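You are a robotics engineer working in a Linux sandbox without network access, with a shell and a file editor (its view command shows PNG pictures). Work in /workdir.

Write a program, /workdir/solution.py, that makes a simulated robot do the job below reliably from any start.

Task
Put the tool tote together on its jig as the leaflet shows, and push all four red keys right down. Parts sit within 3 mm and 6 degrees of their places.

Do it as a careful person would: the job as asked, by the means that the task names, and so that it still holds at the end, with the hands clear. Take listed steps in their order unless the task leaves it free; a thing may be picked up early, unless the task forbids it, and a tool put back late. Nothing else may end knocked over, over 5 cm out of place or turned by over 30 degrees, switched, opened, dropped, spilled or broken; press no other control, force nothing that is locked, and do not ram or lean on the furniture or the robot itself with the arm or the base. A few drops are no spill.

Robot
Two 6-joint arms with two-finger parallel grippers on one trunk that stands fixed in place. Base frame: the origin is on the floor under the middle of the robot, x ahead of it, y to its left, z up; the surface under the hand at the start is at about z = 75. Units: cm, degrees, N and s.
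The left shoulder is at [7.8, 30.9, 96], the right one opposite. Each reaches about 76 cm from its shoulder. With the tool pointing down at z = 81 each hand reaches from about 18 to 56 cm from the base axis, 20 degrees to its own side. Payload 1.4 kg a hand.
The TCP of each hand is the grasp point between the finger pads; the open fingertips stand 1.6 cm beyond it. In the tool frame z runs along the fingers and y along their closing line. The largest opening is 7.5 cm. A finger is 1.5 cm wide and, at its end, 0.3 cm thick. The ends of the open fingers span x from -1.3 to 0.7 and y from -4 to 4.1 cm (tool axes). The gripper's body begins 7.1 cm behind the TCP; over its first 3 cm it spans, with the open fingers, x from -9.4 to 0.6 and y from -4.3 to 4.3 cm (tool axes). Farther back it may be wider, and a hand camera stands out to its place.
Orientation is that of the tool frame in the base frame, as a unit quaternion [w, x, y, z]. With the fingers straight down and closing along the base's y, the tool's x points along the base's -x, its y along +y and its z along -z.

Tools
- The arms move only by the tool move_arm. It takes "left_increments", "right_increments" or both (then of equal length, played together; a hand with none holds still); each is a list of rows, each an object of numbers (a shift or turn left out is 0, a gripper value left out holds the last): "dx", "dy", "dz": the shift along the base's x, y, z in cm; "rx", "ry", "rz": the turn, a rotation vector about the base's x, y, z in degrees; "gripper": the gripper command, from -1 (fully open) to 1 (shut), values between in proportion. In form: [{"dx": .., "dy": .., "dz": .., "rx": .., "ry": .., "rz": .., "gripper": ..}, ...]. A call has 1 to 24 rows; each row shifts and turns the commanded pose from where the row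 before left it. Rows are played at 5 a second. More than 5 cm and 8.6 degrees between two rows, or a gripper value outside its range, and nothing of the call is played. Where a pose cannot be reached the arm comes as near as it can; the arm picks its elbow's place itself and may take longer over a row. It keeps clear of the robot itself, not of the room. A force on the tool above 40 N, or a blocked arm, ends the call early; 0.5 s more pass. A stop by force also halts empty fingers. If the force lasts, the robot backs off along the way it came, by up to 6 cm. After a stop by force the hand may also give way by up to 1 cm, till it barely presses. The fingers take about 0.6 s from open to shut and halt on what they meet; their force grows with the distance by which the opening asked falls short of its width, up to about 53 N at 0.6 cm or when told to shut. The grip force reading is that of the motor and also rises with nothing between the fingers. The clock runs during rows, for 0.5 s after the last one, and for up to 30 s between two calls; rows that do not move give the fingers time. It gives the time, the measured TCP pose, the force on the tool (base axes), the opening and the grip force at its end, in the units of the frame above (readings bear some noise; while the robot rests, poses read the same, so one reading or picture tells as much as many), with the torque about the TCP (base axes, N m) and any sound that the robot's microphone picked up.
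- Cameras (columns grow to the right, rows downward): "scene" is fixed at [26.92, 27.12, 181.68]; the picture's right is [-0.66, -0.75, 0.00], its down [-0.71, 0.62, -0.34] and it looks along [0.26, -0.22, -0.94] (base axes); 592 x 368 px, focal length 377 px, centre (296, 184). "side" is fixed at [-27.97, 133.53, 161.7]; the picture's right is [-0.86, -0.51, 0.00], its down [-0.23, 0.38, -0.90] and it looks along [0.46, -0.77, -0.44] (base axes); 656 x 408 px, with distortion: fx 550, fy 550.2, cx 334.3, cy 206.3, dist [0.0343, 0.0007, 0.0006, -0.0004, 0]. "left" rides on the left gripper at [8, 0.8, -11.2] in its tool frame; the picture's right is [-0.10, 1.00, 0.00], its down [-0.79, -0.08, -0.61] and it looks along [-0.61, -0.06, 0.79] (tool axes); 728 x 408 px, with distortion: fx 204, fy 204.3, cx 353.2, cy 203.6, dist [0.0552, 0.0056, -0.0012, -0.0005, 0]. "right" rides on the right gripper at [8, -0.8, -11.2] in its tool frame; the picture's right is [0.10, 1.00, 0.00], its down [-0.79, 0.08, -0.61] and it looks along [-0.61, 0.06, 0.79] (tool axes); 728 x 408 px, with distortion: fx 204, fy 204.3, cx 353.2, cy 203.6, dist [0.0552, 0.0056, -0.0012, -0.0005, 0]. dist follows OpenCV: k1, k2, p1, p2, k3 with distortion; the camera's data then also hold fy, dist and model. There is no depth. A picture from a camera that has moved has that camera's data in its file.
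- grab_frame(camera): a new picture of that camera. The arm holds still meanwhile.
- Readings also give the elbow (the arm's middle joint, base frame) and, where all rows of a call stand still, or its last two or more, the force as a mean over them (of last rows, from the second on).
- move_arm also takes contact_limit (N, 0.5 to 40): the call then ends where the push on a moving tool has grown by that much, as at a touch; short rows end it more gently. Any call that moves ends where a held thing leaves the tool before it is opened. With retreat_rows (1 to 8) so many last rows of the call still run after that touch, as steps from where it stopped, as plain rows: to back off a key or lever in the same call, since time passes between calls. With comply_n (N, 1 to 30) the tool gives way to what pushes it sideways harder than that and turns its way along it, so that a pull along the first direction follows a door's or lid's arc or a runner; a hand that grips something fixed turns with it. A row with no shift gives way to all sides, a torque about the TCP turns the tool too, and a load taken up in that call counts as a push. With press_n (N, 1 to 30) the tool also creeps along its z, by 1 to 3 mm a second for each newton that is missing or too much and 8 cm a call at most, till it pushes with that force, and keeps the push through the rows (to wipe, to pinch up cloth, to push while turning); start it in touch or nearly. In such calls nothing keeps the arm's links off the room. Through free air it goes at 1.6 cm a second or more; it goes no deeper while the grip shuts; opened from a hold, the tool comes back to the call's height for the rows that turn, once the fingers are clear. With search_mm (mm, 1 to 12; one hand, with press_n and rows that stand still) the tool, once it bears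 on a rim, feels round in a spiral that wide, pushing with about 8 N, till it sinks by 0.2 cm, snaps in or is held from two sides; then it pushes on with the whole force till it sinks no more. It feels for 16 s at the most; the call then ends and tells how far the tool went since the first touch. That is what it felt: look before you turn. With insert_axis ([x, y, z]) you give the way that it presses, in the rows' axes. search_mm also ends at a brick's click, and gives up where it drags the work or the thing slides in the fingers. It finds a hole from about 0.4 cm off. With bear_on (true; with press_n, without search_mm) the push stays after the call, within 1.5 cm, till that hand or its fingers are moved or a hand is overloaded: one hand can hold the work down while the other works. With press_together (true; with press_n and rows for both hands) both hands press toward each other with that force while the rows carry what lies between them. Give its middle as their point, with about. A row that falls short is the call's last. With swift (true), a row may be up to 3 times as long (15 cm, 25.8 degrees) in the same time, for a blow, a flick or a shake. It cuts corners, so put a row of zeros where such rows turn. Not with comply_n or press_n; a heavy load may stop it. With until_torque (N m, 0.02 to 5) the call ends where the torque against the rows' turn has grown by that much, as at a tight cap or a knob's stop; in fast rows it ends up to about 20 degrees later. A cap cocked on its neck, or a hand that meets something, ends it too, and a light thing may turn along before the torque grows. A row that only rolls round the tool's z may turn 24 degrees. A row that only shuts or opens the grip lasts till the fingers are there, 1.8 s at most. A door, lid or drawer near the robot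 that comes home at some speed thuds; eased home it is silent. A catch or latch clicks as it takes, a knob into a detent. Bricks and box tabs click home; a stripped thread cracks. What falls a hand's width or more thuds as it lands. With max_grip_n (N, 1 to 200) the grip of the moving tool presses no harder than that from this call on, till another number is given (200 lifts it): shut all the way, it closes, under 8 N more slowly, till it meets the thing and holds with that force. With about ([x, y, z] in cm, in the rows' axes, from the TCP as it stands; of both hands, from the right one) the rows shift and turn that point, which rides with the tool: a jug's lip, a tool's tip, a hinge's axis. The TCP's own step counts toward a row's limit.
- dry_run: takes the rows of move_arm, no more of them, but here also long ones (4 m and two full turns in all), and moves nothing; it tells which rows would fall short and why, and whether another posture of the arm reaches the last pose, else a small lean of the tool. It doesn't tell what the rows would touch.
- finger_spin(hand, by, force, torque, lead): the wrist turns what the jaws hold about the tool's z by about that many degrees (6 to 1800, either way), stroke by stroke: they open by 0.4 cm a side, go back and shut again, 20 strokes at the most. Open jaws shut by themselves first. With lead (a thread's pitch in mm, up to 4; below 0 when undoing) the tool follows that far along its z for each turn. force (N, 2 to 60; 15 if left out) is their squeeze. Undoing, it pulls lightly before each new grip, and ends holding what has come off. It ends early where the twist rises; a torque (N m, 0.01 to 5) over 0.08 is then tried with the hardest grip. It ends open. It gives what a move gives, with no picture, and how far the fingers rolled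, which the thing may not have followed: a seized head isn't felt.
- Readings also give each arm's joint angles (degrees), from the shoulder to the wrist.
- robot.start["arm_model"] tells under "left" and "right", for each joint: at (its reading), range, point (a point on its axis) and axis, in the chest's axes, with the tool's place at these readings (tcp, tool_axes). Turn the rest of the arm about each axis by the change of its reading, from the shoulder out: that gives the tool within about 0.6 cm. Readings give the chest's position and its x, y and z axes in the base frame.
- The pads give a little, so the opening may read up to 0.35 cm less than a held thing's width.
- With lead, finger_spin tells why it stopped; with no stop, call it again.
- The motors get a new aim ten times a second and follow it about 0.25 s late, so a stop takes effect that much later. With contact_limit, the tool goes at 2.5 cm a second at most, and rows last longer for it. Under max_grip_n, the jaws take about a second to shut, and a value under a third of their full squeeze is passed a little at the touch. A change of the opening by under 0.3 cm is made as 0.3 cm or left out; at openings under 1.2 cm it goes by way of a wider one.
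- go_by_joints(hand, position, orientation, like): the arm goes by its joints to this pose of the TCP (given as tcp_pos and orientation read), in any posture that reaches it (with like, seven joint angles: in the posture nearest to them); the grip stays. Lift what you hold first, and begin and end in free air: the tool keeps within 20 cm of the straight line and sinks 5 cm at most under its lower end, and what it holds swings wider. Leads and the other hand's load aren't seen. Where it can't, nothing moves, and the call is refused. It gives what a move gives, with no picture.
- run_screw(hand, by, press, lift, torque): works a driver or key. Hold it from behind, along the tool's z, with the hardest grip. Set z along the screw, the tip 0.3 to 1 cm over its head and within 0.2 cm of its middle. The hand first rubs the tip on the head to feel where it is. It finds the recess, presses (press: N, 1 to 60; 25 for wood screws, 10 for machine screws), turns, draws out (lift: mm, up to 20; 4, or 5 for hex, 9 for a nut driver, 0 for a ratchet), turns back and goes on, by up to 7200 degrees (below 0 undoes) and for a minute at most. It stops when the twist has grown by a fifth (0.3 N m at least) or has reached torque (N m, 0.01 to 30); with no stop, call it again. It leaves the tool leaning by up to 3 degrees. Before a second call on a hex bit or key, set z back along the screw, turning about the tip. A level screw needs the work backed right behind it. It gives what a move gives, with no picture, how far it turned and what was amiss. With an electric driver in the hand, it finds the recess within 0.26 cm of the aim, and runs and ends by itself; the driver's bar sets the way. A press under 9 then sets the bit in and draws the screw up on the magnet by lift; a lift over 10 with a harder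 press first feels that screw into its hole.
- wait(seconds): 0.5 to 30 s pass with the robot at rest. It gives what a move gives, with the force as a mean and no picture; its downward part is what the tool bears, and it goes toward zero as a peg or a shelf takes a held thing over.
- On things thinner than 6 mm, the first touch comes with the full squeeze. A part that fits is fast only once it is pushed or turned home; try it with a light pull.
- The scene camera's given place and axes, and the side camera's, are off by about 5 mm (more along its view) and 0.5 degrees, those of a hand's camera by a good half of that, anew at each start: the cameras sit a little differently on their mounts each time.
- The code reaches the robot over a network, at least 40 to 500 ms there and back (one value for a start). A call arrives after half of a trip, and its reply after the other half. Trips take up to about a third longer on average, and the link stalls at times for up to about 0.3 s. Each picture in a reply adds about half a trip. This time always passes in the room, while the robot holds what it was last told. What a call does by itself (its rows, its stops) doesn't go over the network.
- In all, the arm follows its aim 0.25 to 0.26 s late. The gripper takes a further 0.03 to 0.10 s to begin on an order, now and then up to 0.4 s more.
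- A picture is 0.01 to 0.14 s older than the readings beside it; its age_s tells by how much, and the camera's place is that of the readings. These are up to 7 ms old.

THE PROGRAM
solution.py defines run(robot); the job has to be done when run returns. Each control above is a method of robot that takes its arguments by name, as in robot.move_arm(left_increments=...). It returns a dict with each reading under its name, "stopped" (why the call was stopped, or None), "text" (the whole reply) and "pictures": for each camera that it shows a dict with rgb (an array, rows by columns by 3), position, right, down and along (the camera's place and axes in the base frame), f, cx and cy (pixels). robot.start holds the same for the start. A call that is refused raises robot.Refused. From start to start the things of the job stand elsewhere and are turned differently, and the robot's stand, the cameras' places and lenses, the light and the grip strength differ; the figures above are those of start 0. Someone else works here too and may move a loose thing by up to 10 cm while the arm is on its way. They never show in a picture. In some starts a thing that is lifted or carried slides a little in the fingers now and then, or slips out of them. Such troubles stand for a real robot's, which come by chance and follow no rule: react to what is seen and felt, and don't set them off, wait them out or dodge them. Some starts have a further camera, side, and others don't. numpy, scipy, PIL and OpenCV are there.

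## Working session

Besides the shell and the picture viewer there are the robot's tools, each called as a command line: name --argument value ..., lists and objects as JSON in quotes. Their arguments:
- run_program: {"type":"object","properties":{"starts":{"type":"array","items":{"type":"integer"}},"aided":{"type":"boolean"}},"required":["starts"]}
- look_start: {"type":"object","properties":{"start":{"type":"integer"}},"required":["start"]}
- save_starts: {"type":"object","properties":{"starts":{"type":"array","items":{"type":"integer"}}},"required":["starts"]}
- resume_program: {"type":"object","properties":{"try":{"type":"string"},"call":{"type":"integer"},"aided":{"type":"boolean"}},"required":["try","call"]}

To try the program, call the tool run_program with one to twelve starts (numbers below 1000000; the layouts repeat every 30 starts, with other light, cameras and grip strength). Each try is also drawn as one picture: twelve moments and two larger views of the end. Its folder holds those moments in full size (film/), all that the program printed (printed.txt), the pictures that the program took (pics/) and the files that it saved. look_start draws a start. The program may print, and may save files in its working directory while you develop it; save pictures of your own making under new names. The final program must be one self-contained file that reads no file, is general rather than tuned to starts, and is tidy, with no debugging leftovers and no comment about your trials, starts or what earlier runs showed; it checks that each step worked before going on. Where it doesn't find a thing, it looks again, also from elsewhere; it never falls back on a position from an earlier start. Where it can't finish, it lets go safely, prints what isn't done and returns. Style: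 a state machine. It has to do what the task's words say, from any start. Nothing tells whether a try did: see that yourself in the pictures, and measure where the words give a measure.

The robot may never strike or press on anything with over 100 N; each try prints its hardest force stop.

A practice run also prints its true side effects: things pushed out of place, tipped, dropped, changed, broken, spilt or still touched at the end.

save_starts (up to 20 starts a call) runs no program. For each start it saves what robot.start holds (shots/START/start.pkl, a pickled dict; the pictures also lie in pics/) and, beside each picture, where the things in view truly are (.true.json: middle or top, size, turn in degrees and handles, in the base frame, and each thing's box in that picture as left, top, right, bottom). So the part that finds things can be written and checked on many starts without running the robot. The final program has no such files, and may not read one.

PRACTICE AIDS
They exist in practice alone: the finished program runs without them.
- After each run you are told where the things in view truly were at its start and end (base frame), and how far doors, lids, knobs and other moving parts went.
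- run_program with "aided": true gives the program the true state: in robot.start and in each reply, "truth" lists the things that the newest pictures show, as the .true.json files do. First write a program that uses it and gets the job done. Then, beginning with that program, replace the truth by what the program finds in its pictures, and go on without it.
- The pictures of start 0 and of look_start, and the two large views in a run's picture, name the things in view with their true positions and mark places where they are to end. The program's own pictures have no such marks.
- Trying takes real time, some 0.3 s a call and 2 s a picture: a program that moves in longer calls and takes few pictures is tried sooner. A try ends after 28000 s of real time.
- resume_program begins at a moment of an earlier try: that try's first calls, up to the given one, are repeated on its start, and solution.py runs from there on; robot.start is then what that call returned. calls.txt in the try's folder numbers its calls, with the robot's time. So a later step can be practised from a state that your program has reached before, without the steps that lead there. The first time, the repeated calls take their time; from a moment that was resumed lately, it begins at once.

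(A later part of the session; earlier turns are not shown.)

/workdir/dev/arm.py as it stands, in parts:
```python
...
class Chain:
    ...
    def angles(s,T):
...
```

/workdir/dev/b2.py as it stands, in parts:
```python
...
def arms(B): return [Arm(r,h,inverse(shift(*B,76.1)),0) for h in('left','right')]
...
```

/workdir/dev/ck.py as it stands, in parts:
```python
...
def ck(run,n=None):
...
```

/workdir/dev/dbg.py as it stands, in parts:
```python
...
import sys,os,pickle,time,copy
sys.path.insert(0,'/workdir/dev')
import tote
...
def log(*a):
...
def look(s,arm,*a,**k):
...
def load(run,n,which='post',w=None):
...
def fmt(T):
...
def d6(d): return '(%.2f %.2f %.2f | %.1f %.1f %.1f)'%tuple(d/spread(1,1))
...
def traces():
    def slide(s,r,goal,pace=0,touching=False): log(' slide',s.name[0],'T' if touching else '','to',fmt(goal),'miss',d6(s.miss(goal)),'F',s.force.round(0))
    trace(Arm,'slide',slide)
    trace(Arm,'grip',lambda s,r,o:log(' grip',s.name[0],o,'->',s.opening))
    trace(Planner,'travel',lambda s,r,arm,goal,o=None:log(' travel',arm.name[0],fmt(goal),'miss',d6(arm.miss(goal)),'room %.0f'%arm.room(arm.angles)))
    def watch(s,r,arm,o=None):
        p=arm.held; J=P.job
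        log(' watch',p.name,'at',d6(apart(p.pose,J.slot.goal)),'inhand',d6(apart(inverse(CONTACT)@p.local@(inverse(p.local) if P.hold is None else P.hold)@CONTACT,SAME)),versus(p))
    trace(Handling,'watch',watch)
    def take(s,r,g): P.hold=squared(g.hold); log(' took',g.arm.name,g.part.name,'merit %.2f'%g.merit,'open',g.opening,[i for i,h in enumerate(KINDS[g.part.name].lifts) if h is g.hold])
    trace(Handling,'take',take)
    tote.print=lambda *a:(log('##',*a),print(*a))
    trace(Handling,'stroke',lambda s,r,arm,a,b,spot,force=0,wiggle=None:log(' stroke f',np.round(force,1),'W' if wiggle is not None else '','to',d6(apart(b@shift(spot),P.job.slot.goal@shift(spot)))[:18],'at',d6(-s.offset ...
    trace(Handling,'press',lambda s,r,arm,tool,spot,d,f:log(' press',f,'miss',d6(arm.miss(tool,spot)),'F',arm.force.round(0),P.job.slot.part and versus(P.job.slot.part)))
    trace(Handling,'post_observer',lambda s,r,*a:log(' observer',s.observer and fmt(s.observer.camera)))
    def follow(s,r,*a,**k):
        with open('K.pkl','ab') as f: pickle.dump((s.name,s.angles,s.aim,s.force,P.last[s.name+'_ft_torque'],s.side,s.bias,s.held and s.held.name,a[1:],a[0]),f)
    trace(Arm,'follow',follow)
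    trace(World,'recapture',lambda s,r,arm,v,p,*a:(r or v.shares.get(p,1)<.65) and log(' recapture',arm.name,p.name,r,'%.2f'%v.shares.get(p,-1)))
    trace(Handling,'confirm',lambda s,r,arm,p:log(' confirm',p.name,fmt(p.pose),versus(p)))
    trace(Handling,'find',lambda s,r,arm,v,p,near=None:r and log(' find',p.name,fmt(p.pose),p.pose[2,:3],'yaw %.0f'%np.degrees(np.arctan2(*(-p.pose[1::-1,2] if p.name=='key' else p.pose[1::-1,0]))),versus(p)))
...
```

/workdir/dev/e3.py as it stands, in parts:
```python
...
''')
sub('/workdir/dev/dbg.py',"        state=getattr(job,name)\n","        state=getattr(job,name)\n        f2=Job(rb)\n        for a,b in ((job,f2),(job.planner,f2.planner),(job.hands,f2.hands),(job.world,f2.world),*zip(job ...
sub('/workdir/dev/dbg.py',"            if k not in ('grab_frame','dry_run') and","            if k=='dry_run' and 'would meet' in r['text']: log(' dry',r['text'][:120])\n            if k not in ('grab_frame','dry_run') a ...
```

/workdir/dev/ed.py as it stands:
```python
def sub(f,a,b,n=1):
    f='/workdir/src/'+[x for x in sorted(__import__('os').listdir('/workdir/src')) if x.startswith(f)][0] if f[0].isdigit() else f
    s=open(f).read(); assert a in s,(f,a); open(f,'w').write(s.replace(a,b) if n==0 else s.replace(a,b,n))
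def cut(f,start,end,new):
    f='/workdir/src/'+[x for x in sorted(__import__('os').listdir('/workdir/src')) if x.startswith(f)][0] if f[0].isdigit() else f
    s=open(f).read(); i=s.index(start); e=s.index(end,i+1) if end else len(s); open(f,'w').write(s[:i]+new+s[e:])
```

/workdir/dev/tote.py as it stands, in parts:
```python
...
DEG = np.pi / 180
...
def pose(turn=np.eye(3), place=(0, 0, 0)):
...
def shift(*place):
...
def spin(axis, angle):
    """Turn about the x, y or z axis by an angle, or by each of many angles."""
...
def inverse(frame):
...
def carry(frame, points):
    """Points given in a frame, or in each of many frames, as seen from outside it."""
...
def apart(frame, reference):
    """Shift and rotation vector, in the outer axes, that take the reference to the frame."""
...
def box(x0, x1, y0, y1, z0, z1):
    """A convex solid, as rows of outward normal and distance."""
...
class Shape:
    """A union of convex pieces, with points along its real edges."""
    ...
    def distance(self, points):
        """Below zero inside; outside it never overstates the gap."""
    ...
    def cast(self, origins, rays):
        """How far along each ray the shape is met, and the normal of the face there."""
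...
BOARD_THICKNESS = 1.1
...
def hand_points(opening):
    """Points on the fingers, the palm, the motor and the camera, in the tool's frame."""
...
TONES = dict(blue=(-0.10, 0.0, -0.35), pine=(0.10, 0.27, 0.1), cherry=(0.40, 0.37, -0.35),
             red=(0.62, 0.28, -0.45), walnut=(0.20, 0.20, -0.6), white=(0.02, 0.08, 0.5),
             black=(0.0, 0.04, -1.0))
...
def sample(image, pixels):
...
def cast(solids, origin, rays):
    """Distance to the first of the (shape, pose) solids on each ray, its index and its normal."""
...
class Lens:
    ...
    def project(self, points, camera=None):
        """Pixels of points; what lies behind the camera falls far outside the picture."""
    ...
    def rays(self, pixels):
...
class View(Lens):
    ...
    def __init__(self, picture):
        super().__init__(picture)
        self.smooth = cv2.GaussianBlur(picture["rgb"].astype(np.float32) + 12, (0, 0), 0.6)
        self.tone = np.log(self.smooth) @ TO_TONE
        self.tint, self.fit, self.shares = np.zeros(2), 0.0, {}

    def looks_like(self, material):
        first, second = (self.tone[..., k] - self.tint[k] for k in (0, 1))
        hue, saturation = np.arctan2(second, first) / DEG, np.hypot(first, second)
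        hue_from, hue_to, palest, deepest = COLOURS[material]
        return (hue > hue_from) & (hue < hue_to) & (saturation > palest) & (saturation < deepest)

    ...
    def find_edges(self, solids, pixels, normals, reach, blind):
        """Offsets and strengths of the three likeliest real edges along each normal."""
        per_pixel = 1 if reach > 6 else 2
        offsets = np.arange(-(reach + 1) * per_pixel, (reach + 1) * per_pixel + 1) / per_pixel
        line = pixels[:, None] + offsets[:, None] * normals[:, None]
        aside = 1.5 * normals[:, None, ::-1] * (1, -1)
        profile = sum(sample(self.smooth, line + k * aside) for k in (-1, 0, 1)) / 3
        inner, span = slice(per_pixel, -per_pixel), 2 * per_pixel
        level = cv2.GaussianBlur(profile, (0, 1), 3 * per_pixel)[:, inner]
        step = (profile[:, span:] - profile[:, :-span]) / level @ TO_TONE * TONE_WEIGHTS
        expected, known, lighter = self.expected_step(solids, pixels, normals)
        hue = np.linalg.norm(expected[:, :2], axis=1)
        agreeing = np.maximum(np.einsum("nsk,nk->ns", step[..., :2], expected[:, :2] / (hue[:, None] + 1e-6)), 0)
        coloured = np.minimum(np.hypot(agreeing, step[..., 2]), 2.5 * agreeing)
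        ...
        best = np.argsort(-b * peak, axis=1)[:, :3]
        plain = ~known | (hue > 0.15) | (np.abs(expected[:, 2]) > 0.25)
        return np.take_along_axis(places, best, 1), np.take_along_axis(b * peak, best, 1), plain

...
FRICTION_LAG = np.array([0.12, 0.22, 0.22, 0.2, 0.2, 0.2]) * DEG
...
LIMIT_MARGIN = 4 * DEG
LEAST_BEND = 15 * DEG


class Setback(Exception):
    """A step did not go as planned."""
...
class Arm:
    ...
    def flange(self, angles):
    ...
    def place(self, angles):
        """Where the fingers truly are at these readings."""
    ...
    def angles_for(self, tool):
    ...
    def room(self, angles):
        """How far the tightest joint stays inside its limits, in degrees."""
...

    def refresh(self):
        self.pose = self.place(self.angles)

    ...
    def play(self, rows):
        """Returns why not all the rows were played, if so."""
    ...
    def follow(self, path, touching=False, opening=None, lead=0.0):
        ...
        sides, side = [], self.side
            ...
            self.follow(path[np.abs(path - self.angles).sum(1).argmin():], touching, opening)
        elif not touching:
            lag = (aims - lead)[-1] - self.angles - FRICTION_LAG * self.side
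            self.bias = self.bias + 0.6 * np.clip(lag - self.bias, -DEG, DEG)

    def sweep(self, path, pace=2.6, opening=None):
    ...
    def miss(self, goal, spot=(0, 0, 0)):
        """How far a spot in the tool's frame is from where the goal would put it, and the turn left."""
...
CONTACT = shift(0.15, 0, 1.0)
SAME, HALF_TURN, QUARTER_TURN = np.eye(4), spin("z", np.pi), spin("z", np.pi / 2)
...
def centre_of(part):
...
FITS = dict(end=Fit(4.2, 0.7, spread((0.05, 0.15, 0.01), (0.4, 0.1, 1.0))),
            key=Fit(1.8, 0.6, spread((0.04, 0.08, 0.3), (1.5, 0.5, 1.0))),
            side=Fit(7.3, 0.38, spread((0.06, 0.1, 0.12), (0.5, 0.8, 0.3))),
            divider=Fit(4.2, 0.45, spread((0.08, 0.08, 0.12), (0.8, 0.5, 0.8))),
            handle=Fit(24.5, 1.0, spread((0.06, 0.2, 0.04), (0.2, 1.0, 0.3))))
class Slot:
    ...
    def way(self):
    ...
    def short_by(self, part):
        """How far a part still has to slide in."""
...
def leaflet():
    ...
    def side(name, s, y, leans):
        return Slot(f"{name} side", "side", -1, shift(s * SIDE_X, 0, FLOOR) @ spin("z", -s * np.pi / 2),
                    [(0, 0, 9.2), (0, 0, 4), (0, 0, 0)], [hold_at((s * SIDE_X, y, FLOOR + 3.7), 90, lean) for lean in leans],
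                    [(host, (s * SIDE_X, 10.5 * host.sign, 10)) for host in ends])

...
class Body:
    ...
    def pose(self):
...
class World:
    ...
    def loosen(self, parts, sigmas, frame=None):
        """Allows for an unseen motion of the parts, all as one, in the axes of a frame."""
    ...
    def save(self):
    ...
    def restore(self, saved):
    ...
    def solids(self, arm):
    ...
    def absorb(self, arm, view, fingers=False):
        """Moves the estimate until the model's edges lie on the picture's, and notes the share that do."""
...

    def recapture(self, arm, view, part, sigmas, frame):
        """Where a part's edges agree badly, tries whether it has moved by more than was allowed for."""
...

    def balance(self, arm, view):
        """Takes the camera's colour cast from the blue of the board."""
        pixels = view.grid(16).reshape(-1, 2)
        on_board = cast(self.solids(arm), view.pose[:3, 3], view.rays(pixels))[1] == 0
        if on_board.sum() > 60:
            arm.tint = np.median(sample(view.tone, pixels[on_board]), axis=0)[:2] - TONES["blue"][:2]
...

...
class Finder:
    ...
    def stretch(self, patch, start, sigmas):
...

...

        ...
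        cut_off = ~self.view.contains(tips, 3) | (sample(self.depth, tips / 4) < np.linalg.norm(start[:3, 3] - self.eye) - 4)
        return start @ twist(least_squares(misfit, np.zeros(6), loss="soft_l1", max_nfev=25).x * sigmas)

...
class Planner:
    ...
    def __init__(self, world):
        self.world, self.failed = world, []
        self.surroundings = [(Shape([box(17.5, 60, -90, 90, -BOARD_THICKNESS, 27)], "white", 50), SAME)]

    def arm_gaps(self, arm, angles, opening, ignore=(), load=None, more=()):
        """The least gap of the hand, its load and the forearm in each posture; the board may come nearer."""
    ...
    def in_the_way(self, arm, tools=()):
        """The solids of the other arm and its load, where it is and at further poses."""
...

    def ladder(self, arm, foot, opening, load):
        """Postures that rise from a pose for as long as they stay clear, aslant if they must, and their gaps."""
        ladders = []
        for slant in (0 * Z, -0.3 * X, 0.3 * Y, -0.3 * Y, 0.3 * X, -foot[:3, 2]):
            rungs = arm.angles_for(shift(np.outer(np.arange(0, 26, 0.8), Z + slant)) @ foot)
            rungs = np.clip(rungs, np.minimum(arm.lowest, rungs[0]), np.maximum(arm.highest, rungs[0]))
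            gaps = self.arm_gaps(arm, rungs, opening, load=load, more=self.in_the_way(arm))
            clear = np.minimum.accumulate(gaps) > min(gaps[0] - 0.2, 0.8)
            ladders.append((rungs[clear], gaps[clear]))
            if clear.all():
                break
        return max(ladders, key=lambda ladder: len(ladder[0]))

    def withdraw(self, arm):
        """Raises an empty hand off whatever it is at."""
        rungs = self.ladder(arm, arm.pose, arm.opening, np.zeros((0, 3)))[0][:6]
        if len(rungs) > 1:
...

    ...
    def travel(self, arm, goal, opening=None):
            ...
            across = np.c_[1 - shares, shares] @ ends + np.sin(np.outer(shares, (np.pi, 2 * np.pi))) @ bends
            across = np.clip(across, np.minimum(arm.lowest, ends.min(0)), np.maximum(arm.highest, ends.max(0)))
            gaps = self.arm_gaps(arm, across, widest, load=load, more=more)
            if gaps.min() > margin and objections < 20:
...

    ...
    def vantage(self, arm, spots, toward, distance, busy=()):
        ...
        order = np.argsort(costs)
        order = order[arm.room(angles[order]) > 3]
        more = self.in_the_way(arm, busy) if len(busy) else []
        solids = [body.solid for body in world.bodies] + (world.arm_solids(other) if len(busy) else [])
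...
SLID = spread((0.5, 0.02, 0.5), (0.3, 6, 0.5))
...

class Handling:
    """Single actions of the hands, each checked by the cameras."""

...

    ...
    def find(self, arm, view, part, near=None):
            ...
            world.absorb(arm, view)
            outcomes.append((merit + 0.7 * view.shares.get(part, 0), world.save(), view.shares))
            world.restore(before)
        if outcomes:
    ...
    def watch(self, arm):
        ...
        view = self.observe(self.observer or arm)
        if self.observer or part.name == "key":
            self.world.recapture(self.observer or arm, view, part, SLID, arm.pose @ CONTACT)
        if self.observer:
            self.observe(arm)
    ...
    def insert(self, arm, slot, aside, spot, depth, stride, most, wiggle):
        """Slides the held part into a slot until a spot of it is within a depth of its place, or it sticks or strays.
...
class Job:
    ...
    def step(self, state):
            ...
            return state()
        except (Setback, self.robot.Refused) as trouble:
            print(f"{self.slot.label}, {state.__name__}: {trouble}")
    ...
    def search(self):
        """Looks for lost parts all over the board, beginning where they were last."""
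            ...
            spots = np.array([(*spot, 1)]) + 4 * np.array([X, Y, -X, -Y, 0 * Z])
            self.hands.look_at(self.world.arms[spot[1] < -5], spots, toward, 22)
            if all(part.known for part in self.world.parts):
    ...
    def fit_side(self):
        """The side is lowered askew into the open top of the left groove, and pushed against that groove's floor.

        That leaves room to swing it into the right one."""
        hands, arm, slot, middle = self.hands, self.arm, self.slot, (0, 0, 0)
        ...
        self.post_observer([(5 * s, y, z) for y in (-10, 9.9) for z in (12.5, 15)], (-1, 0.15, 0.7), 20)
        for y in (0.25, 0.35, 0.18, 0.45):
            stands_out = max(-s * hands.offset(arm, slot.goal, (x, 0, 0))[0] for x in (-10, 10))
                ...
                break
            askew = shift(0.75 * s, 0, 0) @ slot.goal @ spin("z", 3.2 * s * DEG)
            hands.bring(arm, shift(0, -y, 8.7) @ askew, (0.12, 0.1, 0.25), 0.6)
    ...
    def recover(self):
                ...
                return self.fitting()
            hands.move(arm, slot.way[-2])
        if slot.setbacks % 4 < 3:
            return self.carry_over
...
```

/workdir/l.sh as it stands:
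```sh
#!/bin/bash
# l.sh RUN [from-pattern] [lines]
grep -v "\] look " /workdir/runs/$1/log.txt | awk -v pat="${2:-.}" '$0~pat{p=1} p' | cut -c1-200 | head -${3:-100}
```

```bash
cd /workdir && cat > dev/g1.py <<'E'
import sys; sys.path.insert(0,'dev')
from ck import *
import pickle,glob
np.set_printoptions(precision=1,suppress=True,linewidth=200)
j=ck('030_start7'); A={a.name:a for a in j.world.arms}
for run,ns in (('024_start2',(367,368,369,370,371)),('030_start10',(104,105,106,286,287,288)),('024_start3',(408,409,410,411,414,415,416,451,452,453,454))):
    f=open(f'runs/{run}/K.pkl','rb'); K=[None]
    while True:
        try: K.append(pickle.load(f))
        except EOFError: break
    for n in ns:
        k=K[n]; a=A[k[0]]; d=apart(a.flange(k[1]),a.flange(k[9][-1]))
        print(run,n,k[0][0],len(k[9]),'goal',k[9][-1]/DEG,'got',(k[1]-k[9][-1])/DEG,'aim',(k[2]-k[9][-1])/DEG,'at',a.flange(k[1])[:3,3],'d',d[:3],k[3].round())
E
OMP_NUM_THREADS=1 python dev/g1.py
```

```text
024_start2 367 l 4 goal [-15.7  45.2  28.5  93.   34.8  73.3] got [ 0.  -0.8  0.8 -0.2 -0.   0. ] aim [ 0.2  0.3 -1.1  1.   0.4  0.3] at [51.5 11.  98.8] d [-0.2  0.1  0.2] [-7.  1. -3.]
024_start2 368 l 24 goal [  7.8  56.2  15.   97.7   4.1 -20. ] got [ 0.5  1.9 -2.3 -5.7  0.1  0.3] aim [ 0.5  0.7 -1.6  1.1  0.   0.1] at [57.2 34.7 94.2] d [ 2.9  0.8 -0.4] [ 7.  1. -1.]
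024_start2 369 l 22 goal [  7.8  67.8  27.3  92.5   4.1 -19.9] got [-0.3  0.1  0.4  0.9  0.   0. ] aim [-0.3  0.1 -0.6  1.3 -0.1  0. ] at [49.7 33.1 80.6] d [-0.6 -0.3 -0.1] [5. 0. 0.]
024_start2 370 l 13 goal [  7.5  72.8  15.   97.7   4.1 -19.9] got [ 0.   1.  -3.7 -9.5 -0.1  0.1] aim [-0.1 -0.4 -1.2  1.1 -0.1 -0. ] at [57.  34.1 81.4] d [ 5.1  0.7 -0.1] [-12.  -2.  -3.]
024_start2 371 l 5 goal [ 1.1 37.1 72.4 66.6 -0.6 -3.3] got [-0.2  0.7 -1.4  2.7  0.2  0. ] aim [-0.1 -1.  -0.2  1.3 -0.   0.3] at [44.5 30.5 84.6] d [-0.5 -0.2  0.2] [ 7.  1. -0.]
030_start10 104 l 4 goal [ 3.7 44.1 68.9 61.2 -0.4 -0.3] got [-0.1  0.1  0.1 -0.1 -0.   0. ] aim [-0.1 -0.5  0.3 -0.2  0.1 -0.1] at [47.5 32.7 80.6] d [-0.  -0.1 -0.1] [-1.  1. -3.]
030_start10 105 l 91 goal [ 3.9 51.9 15.  97.7 -0.4  0.1] got [  0.2   0.5  -0.6 -10.7   0.3   0.2] aim [ 0.2 -0.6  0.2 -0.1  0.1  0.1] at [58.7 33.9 98.5] d [4.7 0.4 0.7] [ 5. -0. -1.]
030_start10 106 l 31 goal [-51.7   2.2  96.3  33.9  11.5 101.3] got [-0.6 -0.5  0.6  0.3 -0.3 -0.5] aim [-0.4 -0.9  1.  -0.  -0.   0. ] at [ 35.1  -6.  102.5] d [-0.5  0.1 -0.2] [ 3. -2.  2.]
030_start10 286 l 16 goal [-45.7  51.7  30.6  80.5   5.2  26.5] got [-0.5  0.1  1.  -0.3 -0.6  0. ] aim [-0.5  0.1  0.8 -0.1 -0.   0.2] at [41.6 -6.3 90.9] d [-0.4 -0.  -0.6] [-3.  2. -1.]
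030_start10 287 l 30 goal [-46.   52.8  15.   97.7   4.6  26.8] got [ 0.3  1.1 -3.8 -8.9  0.2  0.3] aim [ 0.4 -0.6 -0.2  0.1  0.4  0.2] at [43.7 -7.7 98.8] d [ 3.4 -3.2  1.6] [-4.  4. -6.]
030_start10 288 l 17 goal [ 3.6 17.9 79.8 36.4  1.7 -0. ] got [-0.1 -0.2 -0.5  1.2 -0.3 -0.1] aim [ 0.  -1.1  0.7  0.2 -0.2 -0.4] at [55.  32.6 98.1] d [-0.2 -0.   0.2] [ 2. -0.  1.]
024_start3 408 l 1 goal [ -4.9  46.4  42.5  91.   22.2 -95.9] got [ 0.   0.1 -0.2  0.1  0.2 -0. ] aim [-0.5 -0.4  0.3  0.  -0.6 -0.6] at [51.8 15.7 93.6] d [ 0.  -0.   0.1] [-2.  0.  1.]
024_start3 409 l 1 goal [ -4.9  46.4  42.6  91.   22.2 -95.9] got [ 0.1 -0.2  0.3 -0.1  0.2  0. ] aim [-0.5 -0.6  0.8 -0.2 -0.7 -0.6] at [51.7 15.7 93.6] d [-0.   0.   0.1] [3. 1. 1.]
024_start3 410 l 8 goal [ -5.   47.9  31.9  97.8  21.3 -96.1] got [-0.7  1.   2.6 -0.2 -3.2 -0.7] aim [-0.6 -0.3  0.3  0.1 -0.8 -0.6] at [51.9 16.  94.4] d [-0.8  0.3 -2.5] [-2. -0.  1.]
024_start3 411 r 105 goal [56.9 49.2 15.  97.8 54.8 58.7] got [-0.3  1.3 -3.7  1.7  0.  -0.4] aim [-0.4 -0.8  0.6 -0.7 -0.  -0.8] at [ 42.5   4.5 105. ] d [ 0.3 -0.1  0.5] [-1. -1. -0.]
024_start3 414 l 8 goal [ -5.7  56.   15.   97.8  18.1 -96.8] got [-0.2 -2.1  5.7 -1.8 -2.9 -0.4] aim [-0.1 -0.9 -0.4  0.2 -0.2 -0.1] at [56.7 16.2 96.4] d [-0.6  0.7 -1.3] [-12.   1.  -3.]
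024_start3 415 l 36 goal [-22.9   9.2  88.2  89.7 -10.6  66. ] got [ 1.8 -4.4  8.2 -8.2  2.2  1.9] aim [-0.1 -0.7 -0.5  0.4  0.4  0.4] at [32.8 26.6 94.3] d [-0.5  0.5 -1.9] [ 3. -1.  1.]
024_start3 416 l 6 goal [-23.2  23.  108.5  55.6 -10.6  65.7] got [ 1.1 -0.6  5.2 -8.5  1.7  1.1] aim [-0.6  0.3 -1.1  1.  -0.2 -0.6] at [33.  26.1 79.2] d [-0.1  0.1 -1.8] [0. 2. 2.]
024_start3 451 r 6 goal [  5.   42.   57.8  73.9 -45.3  97.5] got [ 0.1  0.4 -1.2  0.8  0.5  0. ] aim [-0.1  0.3  0.5 -0.6  0.3 -0.6] at [ 51.5 -11.1  95.6] d [0.2 0.  0.1] [-3.  1.  0.]
024_start3 452 l 34 goal [-52.4  52.3  15.   97.8 -26.9 -47.7] got [-2.9 -8.6 17.8 -6.3 -7.1 -3.2] aim [-1.5  1.8 -7.9  8.1 -3.  -0.8] at [38.  -4.9 97.8] d [-1.8  1.4 -0.4] [-2.  4. -2.]
024_start3 453 l 18 goal [-52.6  44.1  32.9  80.6 -27.  -47.9] got [-1.9 -3.2  7.7 -1.4 -6.3 -2.3] aim [-0.6  1.9 -8.1  8.3 -2.1 -0.2] at [39.7 -6.4 96.8] d [-1.1  1.5 -0.8] [ 3. -6.  2.]
024_start3 454 r 1 goal [  5.4  42.5  59.3  71.4 -45.4  97.9] got [ 0.3 -0.3  0.9 -0.8  0.   0.5] aim [ 0.2  0.   1.1 -1.1 -0.4 -0.2] at [ 51.3 -10.6  94.3] d [-0.1  0.2 -0.2] [ 7. -2. -1.]
```

```bash
cd /workdir && cat > dev/g1.py <<'E'
import glob,re,numpy as np
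D={}
for f in glob.glob('runs/024*/log.txt')+glob.glob('runs/030*/log.txt'):
    if 'start5' in f: continue
    for l in open(f):
        m=re.search(r'recapture (\w+) (\w+) (\w+) ([-.\d]+)',l)
        if m: D.setdefault(m[2],[]).append((float(m[4]),m[3],f[5:-8],l.split()[0]))
        m=re.search(r' watch (\w+)',l)
        if m: D.setdefault('n'+m[1],[]).append(1)
for k in ('end','side','divider','handle','key'):
    v=sorted(D.get(k,[])); print(k,len(D['n'+k]),len(v),'True:',sum(x[1]=='True' for x in v),[(x[0],x[2],x[3]) for x in v[:8]])
E
python dev/g1.py; python dev/ov.py 030_start5 91 100 101 107
```

```text
end 116 22 True: 0 [(0.6, '024_start25', '[89]'), (0.6, '030_start13', '[99]'), (0.6, '030_start7', '[63]'), (0.61, '024_start2', '[58]'), (0.61, '024_start2', '[64]'), (0.61, '030_start10', '[45]'), (0.61, '030_start10', '[99]'), (0.62, '024_start1', '[58]')]
side 171 81 True: 4 [(0.39, '024_start3', '[413]'), (0.41, '030_start7', '[584]'), (0.44, '024_start2', '[441]'), (0.46, '024_start3', '[424]'), (0.46, '030_start10', '[467]'), (0.48, '024_start3', '[426]'), (0.49, '024_start2', '[447]'), (0.49, '030_start21', '[389]')]
divider 80 58 True: 5 [(0.06, '030_start7', '[744]'), (0.12, '030_start10', '[623]'), (0.15, '030_start10', '[637]'), (0.23, '024_start3', '[518]'), (0.24, '030_start13', '[495]'), (0.25, '024_start3', '[522]'), (0.26, '030_start10', '[604]'), (0.27, '030_start10', '[538]')]
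handle 81 8 True: 6 [(0.57, '030_start13', '[652]'), (0.6, '024_start3', '[635]'), (0.81, '024_start2', '[666]'), (0.83, '030_start10', '[818]'), (0.84, '024_start2', '[660]'), (0.87, '030_start13', '[661]'), (0.87, '030_start7', '[842]'), (0.88, '024_start3', '[687]')]
key 243 143 True: 8 [(0.0, '024_start25', '[38]'), (0.0, '024_start25', '[43]'), (0.0, '024_start25', '[46]'), (0.06, '024_start25', '[269]'), (0.07, '024_start25', '[278]'), (0.07, '030_start21', '[230]'), (0.09, '024_start3', '[809]'), (0.09, '030_start21', '[232]')]
```

View /workdir/v/a.png

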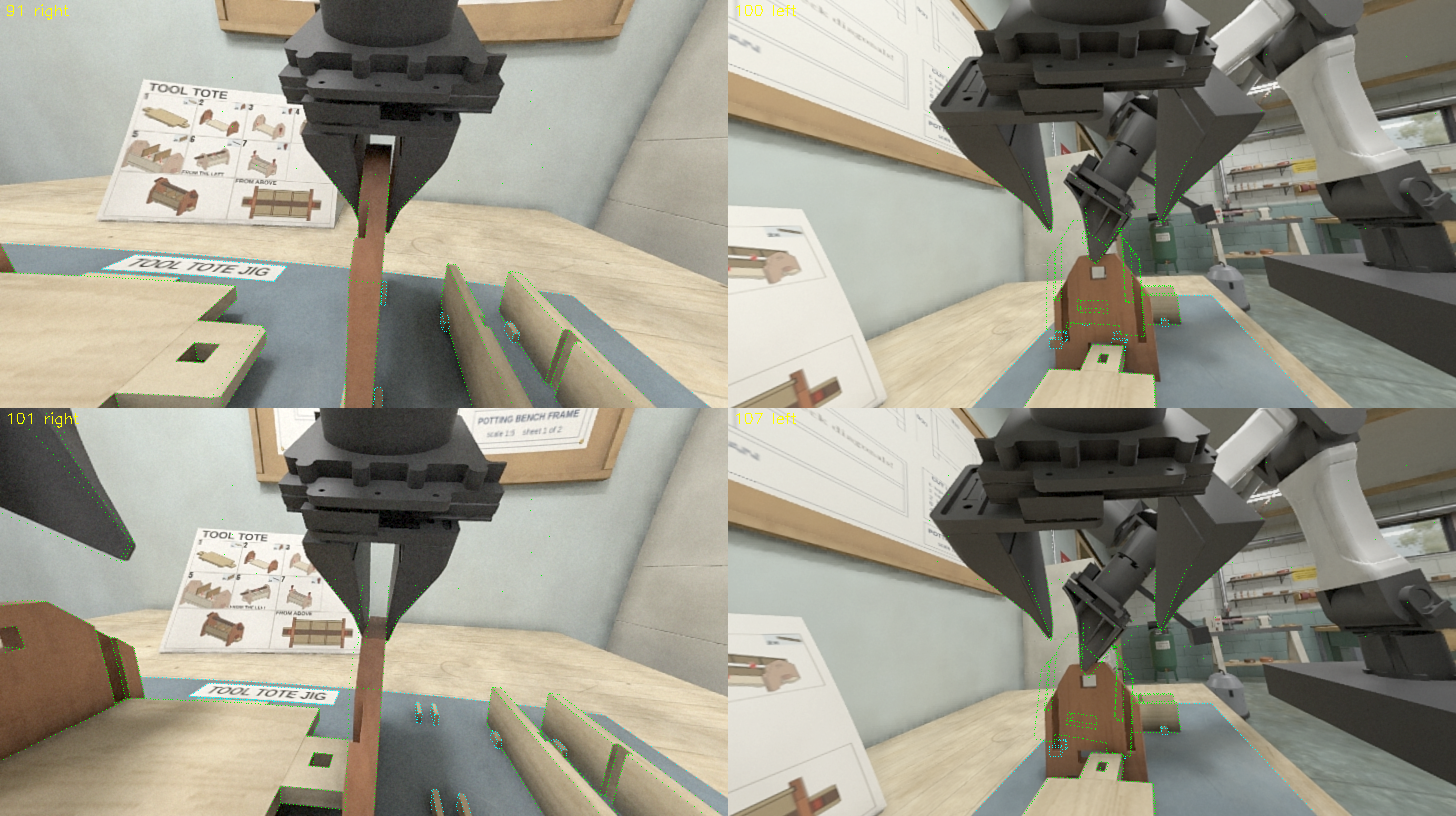

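```bash
cd /workdir && cat > /tmp/e.py <<'E'
import sys; sys.path.insert(0,'/workdir/dev')
from ed import *
# ---- colours and clipping
sub('30','''        self.tint, self.fit, self.shares = np.zeros(2), 0.0, {}
''','''        self.glare = (picture["rgb"] > 248).sum(2).astype(np.float32)
        self.tint, self.fit, self.shares = np.zeros(2), 0.0, {}
''')
sub('30','''        first, second = (self.tone[..., k] - self.tint[k] for k in (0, 1))
''','''        """Where the picture has a material's colour; glare takes the red out of it first."""
        first, second = (self.tone[..., k] - self.tint[k] for k in (0, 1))
        first = np.where((self.glare > 0) & (first > 0.21), np.maximum(first, TONES[material][0]), first)
''')
sub('30','''        plain = ~known | (hue > 0.15) | (np.abs(expected[:, 2]) > 0.25)
''','''        plain = (~known | (hue > 0.15) | (np.abs(expected[:, 2]) > 0.25)) & (sample(self.glare, line).min(1) < 2)
''')
sub('50','''        on_board = cast(self.solids(arm), view.pose[:3, 3], view.rays(pixels))[1] == 0
        if on_board.sum() > 60:''','''        on_board = (cast(self.solids(arm), view.pose[:3, 3], view.rays(pixels))[1] == 0) & (sample(view.glare, pixels) == 0)
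        if on_board.sum() > 40:''')
sub('55','''least_squares(misfit, np.zeros(6), loss="soft_l1", max_nfev=25)''','''least_squares(misfit, np.zeros(6), bounds=(-3, 3), loss="soft_l1", max_nfev=25)''')
sub('70','''            outcomes.append((merit + 0.7 * view.shares.get(part, 0), world.save(), view.shares))
''','''            if view.shares.get(part, merit - 0.2) > 0.35:
                outcomes.append((merit + 0.7 * view.shares.get(part, 0), world.save(), view.shares))
''')
# ---- arm
sub('40','''LEAST_BEND = 15 * DEG
''','''LEAST_BEND = 15 * DEG
EASY_MARGIN = np.array([4, 4, 17, 6, 4, 4]) * DEG
''')
sub('40','''    def refresh(self):''','''    def eased_in(self, angles, ends):
        """Postures kept well inside the limits, where the arm is steadier, unless the given ends lie farther out."""
        return np.clip(angles, np.minimum(self.lowest + EASY_MARGIN, ends.min(0)), np.maximum(self.highest - EASY_MARGIN, ends.max(0)))

    def refresh(self):''')
sub('40','''        elif not touching:
            lag = (aims - lead)[-1] - self.angles - FRICTION_LAG * self.side
            self.bias = self.bias + 0.6 * np.clip(lag - self.bias, -DEG, DEG)
''','''        elif not touching and np.linalg.norm(self.miss(self.place(path[-1]))[:3]) > 2:
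            self.ease_off()
            raise Setback(f"something holds the {self.name} arm back")
        elif not touching:
            lag = (aims - lead)[-1] - self.angles - FRICTION_LAG * self.side
            self.bias = np.clip(self.bias + 0.6 * np.clip(lag - self.bias, -DEG, DEG), -2 * DEG, 2 * DEG)

    def ease_off(self):
        """Takes the command back to where the arm is, so that it presses on nothing."""
        rows = self.rows([self.angles + self.bias])
        self.aim = self.angles + self.bias
        self.play(rows)
''')
# ---- planner
sub('60','''        self.surroundings = [(Shape([box(17.5, 60, -90, 90, -BOARD_THICKNESS, 27)], "white", 50), SAME)]
''','''        self.backdrop = Shape([box(17.5, 60, -90, 90, -BOARD_THICKNESS, 27)], "white", 50)
        self.trunk = Shape([box(-30, 15.5, -30, 30, 0, 85.5)], "black", 50)

    @property
    def surroundings(self):
        """The leaflet with all that is behind the jig, and the robot's own trunk."""
        return [(self.backdrop, SAME), (self.trunk, self.world.arms[0].base)]
''')
cut('60','    def ladder(','    def withdraw(','''    def ladder(self, arm, foot, opening, load):
        """Postures that rise from a pose for as long as they stay clear, aslant if they must, and their gaps."""
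        heights, ladders = np.arange(0, 26, 0.8), []
        rises = [np.outer(heights, Z + slant) for slant in (0 * Z, -0.3 * X, 0.3 * Y, -0.3 * Y, 0.3 * X, -foot[:3, 2])]
        for rise in [*rises, np.outer(heights, Z) - np.outer(np.minimum(heights, 2.4), Z + foot[:3, 2])]:
            rungs = arm.angles_for(shift(rise) @ foot)
            rungs = arm.eased_in(rungs, rungs[:1])
            gaps = self.arm_gaps(arm, rungs, opening, load=load, more=self.in_the_way(arm))
            ladders.append((rungs, gaps, min(gaps[0] - 0.2, 0.8) - np.minimum.accumulate(gaps)))
            if ladders[-1][2].max() < 0:
                break
        least = max(min(squeeze[5] for _, _, squeeze in ladders), 0) + 1e-6
        rungs, gaps, squeeze = max(ladders, key=lambda ladder: np.sum(ladder[2] < least))
        return rungs[squeeze < min(least, 0.6)], gaps[squeeze < min(least, 0.6)]

''')
sub('60','''            across = np.clip(across, np.minimum(arm.lowest, ends.min(0)), np.maximum(arm.highest, ends.max(0)))
''','''            across = arm.eased_in(across, ends)
''')
sub('60','''        order = order[arm.room(angles[order]) > 3]
''','''        order = order[(arm.room(angles[order]) > 3) & (angles[order, 2] > LEAST_BEND + EASY_MARGIN[2])]
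''')
# ---- held parts
cut('50','    def recapture(','    def balance(','''    def recapture(self, arm, view, part, sigmas, frame, moves=(SAME,)):
        """Where a part's edges agree badly, tries whether it has moved by more than was allowed for."""
        before, shares = self.save(), view.shares
        pixels, outcomes = view.project(carry(part.pose, part.shape.outline)), [(max(shares[part] + 0.17, 0.45), before, shares)]
        for move in moves:
            part.local = part.local @ inverse(part.pose) @ move @ part.pose
            self.loosen([part], sigmas, frame)
            self.absorb(arm, view)
            if np.linalg.norm(view.project(carry(part.pose, part.shape.outline)) - pixels, axis=1).max() > 1.5:
                outcomes.append((view.shares.get(part, 0) - 0.1 * (move is not SAME), self.save(), view.shares))
            self.restore(before)
        _, best, view.shares = max(outcomes, key=lambda outcome: outcome[0])
        self.restore(best)
        view.pose = arm.camera
        return best is not before

''')
sub('70','''        if self.observer or part.name == "key":
            self.world.recapture(self.observer or arm, view, part, SLID, arm.pose @ CONTACT)
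''','''        share = view.shares.get(part, 1)
        if share < (0.65 if self.observer or part.name == "key" else 0.3):
            self.world.recapture(self.observer or arm, view, part, SLID, arm.pose @ CONTACT, slides(arm) if share < 0.3 else [SAME])
''')
sub('70','''class Handling:''','''def slides(arm):
    """The ways in which a part may have sunk and swung between the pads without leaving them."""
    pads = arm.pose @ CONTACT
    downhill = pads[:3, 1] * pads[2, 1] - Z
    moves = [shift(fall * downhill) @ pads @ spin("y", angle * DEG) @ inverse(pads)
             for fall in (0, 1.5, 3, 4.5, 6) for angle in (0, 16, -16, 32, -32)]
    return [SAME] + [move for move in moves[1:] if arm.held.shape.distance(
        carry(inverse(move @ arm.held.pose) @ pads, hand_points(0.0)[:24] - CONTACT[:3, 3])).min() < 0.5]


class Handling:''')
# ---- side entry, job
sub('45','''[(0, 0, 9.2), (0, 0, 4), (0, 0, 0)]''','''[(0, 0, 9.2), (0, 0, 4.6), (0, 0, 0)]''')
sub('80','''The side is lowered askew into the open top of the left groove, and pushed against that groove's floor.

        That leaves room to swing it into the right one."""''','''The side is lowered askew into the open top of one groove, and pushed against that groove's floor.

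        That leaves room to swing it into the other one."""''')
sub('80','''        for y in (0.25, 0.35, 0.18, 0.45):''','''        for y in -s * np.array([0.25, 0.35, 0.18, 0.45]):''')
sub('80','''spin("z", 3.2 * s * DEG)''','''spin("z", -3.2 * DEG)''')
sub('80','''self.world.arms[spot[1] < -5]''','''self.world.arms[int(spot[1] < -5)]''')
sub('80','''            hands.move(arm, slot.way[-2])
''','''            hands.move(arm, shift((slot.short_by(arm.held) - FITS[slot.kind].entry - 2) * slot.inward) @ arm.held.pose)
''')
sub('80','''        except (Setback, self.robot.Refused) as trouble:''','''        except Exception as trouble:''')
sub('/workdir/dev/dbg.py','''    tote.print=lambda *a:(log('##',*a),print(*a))''','''    def pr(*a):
        import traceback
        e=sys.exc_info()[1]; log('##',*a); print(*[str(x)[:130] for x in a])
        if e is not None and not isinstance(e,Setback): log('##!',traceback.format_exc()); print('CRASH')
    tote.print=pr''')
sub('/workdir/dev/dbg.py','''lambda s,r,arm,v,p,*a:(r or v.shares.get(p,1)<.65) and log(' recapture',arm.name,p.name,r,'%.2f'%v.shares.get(p,-1)))''','''lambda s,r,arm,v,p,*a:log(' recapture',arm.name,p.name,r,'%.2f'%v.shares.get(p,-1),len(a[2])))''')
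E
python /tmp/e.py && python dev/build.py && cat dev/build.py && cat > dev/g5.py <<'E'
import sys; sys.path.insert(0,'dev')
from ck import *
for run,n in (('030_start5',100),('030_start5',101),('030_start5',107),('024_start25',38),('024_start25',43),('030_start7',744),('030_start10',623),('030_start21',230),('024_start3',809)):
    w,arm,v,d=load('runs/'+run,n,'pre'); v=w.look(arm); h=[a for a in w.arms if a.held][0]; p=h.held; b=p.pose; s0=v.shares.get(p); t=time.time()
    if s0 is None: print(run,n,'no share'); continue
    m=slides(h); r=w.recapture(arm,v,p,SLID,h.pose@CONTACT,m)
    print(run,n,arm.name,p.name,len(m),r,'%.2f %.2f'%(s0,v.shares.get(p,-1)),d6(apart(centre_of(p),b@inverse(p.pose)@centre_of(p))),fmt(centre_of(p)),'%.1fs'%(time.time()-t))
E
OMP_NUM_THREADS=1 python dev/g5.py; grep -A1 "^\[38\]\|^\[43\]" runs/024_start25/log.txt | grep watch; grep "^\[23[01]\]  watch" runs/030_start21/log.txt;  grep "^\[8\(09\|10\)\]  watch" runs/024_start3/log.txt
```

```text
import glob
open('/workdir/dev/tote.py','w').write(''.join(open(f).read() for f in sorted(glob.glob('/workdir/src/*.py'))).rstrip()+'\n')
030_start5 100 left end 25 True 0.07 0.76 (-0.89 0.10 -4.97 | -0.1 2.8 0.3) (0.70 -15.86 7.36) 4.5s
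030_start5 101 right end 25 True 0.22 0.71 (0.28 0.06 -5.46 | -0.4 -15.0 -0.3) (1.71 -15.86 6.80) 6.4s
030_start5 107 left end 25 True 0.09 0.73 (-0.70 0.12 -4.25 | -0.2 8.2 0.4) (1.99 -15.69 7.37) 4.5s
024_start25 38 left key 8 False 0.00 0.00 (-0.00 -0.00 0.00 | 0.0 0.0 0.0) (-2.34 17.86 2.72) 2.3s
024_start25 43 left key 8 False 0.00 0.00 (0.00 -0.00 0.00 | 0.0 -0.0 -0.0) (-12.97 2.96 2.39) 1.5s
030_start7 744 right divider 10 False 0.06 0.06 (0.00 -0.00 -0.00 | 0.0 0.0 0.0) (0.07 3.51 10.35) 3.0s
030_start10 623 right divider 10 False 0.12 0.12 (-0.00 -0.00 -0.00 | 0.0 -0.0 0.0) (-0.14 3.49 11.52) 2.9s
030_start21 230 left key 10 False 0.07 0.07 (0.00 -0.00 0.00 | 0.0 -0.0 0.0) (-12.82 1.71 2.81) 2.6s
024_start3 809 left key 10 False 0.09 0.09 (-0.00 0.00 0.00 | 0.0 0.0 -0.0) (-17.60 28.92 1.95) 3.3s
[38]  watch key at (-2.33 7.16 2.72 | 87.5 -21.2 0.3) inhand (-0.07 0.00 0.03 | -0.0 -0.4 0.0) true(-2.5 17.4 3.0 y-31 t86) est-true(0.16 0.46 -0.28)
[43]  watch key at (-13.00 -7.73 2.39 | 84.9 -35.8 -35.2) inhand (-0.06 0.00 0.04 | -0.0 -0.4 0.0) true(-13.3 2.5 2.6 y-122 t86) est-true(0.33 0.46 -0.21)
[230]  watch key at (-12.71 13.75 -0.82 | 77.9 -55.2 -53.3) inhand (-0.02 -0.01 0.07 | 0.0 0.2 0.0) true(-12.8 1.9 2.8 y19 t92) est-true(-0.02 -0.19 0.01)
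[809]  watch key at (-17.51 41.24 -10.82 | 73.7 57.3 58.6) inhand (0.96 -0.02 -0.23 | -0.0 2.1 -0.1) true(-17.7 28.7 1.9 y-49 t89) est-true(0.10 0.22 0.05)
```

```bash
cd /workdir && python dev/ov.py 030_start10 604,3 604r,3 623,3 623r,3 605,2 624,2; ./l.sh 030_start10 "== fit_divider left" 48 | grep -v "slide . *to" | cut -c1-190
```

```text
[584] == fit_divider left divider t=848
[587]  travel r (-9.31 -12.73 16.64) miss (-0.14 0.28 -0.22 | -0.1 0.4 0.1) room 11
[587]  observer (-16.84 -9.38 28.43)
[588]  recapture right divider True 0.49
[589]  watch divider at (-0.00 -0.06 5.95 | -0.1 -0.1 0.3) inhand (0.21 -0.01 0.24 | 0.3 0.3 -0.1) true(-0.2 3.4 12.4 y-1 t0) est-true(0.12 0.02 -0.25)
[595]  recapture right divider False 0.44
[596]  watch divider at (-0.18 0.02 5.49 | 0.2 0.6 -0.1) inhand (0.24 -0.01 0.17 | 0.3 0.8 -0.0) true(-0.2 3.5 11.9 y-1 t1) est-true(-0.04 -0.00 -0.21)
[599]  recapture right divider False 0.43
[600]  watch divider at (0.00 0.06 5.58 | 0.2 0.1 -0.2) inhand (0.22 -0.01 0.12 | 0.3 0.9 0.0) true(0.0 3.5 12.0 y-1 t1) est-true(-0.10 0.04 -0.22)
[604]  recapture right divider False 0.26
[605]  watch divider at (-0.10 0.01 5.21 | 0.2 0.2 -0.2) inhand (0.21 -0.01 0.10 | 0.2 0.8 0.0) true(-0.1 3.5 11.6 y-1 t1) est-true(-0.11 -0.01 -0.19)
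[606]  stroke f [-0. -0. -0.]  to (0.00 0.00 4.61 |  at (0.01 -0.13 4.79 | -0.2 -0.1 0.1) F [-0. -0. -0.]
[607]  stroke f [-0. -0. -0.]  to (0.00 0.00 4.19 |  at (0.06 -0.19 4.64 | -0.1 -0.3 0.0) F [-1.  0.  1.]
[608]  stroke f [-0. -0. -1.] W to (0.00 0.00 4.05 |  at (0.23 -0.17 4.58 | -0.4 -0.7 0.0) F [ 3. -6.  2.]
[609]  stroke f [-0. -0. -2.] W to (0.00 0.00 4.05 |  at (0.15 -0.21 4.53 | -0.1 -0.5 -0.0) F [ 1. -2.  4.]
[610]  stroke f [-0. -0. -3.] W to (0.00 0.00 4.05 |  at (0.10 -0.17 4.43 | 0.0 -0.5 -0.1) F [-1.  0.  3.]
[611]  recapture right divider True 0.50
[612]  watch divider at (0.55 -0.12 4.91 | -0.2 -2.0 0.2) inhand (-0.08 -0.00 0.07 | 0.3 -0.3 -0.0) true(0.2 3.4 11.1 y-1 t2) est-true(0.14 -0.03 0.01)
[612] ## left divider, fit_divider: the divider has missed the way in
[612] == recover left divider t=878
[613]  recapture right divider True 0.51
[614]  watch divider at (0.45 -0.12 4.72 | -0.1 -2.6 0.2) inhand (0.15 -0.01 0.12 | 0.1 -0.9 0.1) true(0.2 3.4 11.1 y-1 t2) est-true(0.02 -0.03 -0.18)
[614] == fit_divider left divider t=878
[617]  travel r (-12.22 -10.75 16.48) miss (0.03 0.06 0.00 | 0.0 -0.2 -0.1) room 9
[617]  observer (-16.78 -7.16 29.61)
[618]  recapture right divider False 0.32
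[619]  watch divider at (0.43 -0.13 4.74 | 0.1 -2.5 0.3) inhand (0.13 -0.02 0.11 | -0.0 -0.8 0.1) true(0.2 3.3 11.1 y-1 t2) est-true(0.02 0.06 -0.16)
[623]  recapture right divider False 0.12
[624]  watch divider at (-0.11 0.01 5.14 | -0.0 0.0 0.1) inhand (0.17 -0.02 0.11 | -0.1 -1.2 0.1) true(-0.2 3.5 11.5 y-1 t1) est-true(-0.01 0.00 -0.16)
[626]  recapture right divider False 0.34
[627]  watch divider at (-0.04 0.04 5.54 | 0.0 0.8 0.0) inhand (0.14 -0.02 0.07 | -0.1 -0.6 0.2) true(-0.1 3.5 11.8 y-1 t1) est-true(-0.01 0.03 -0.06)
```

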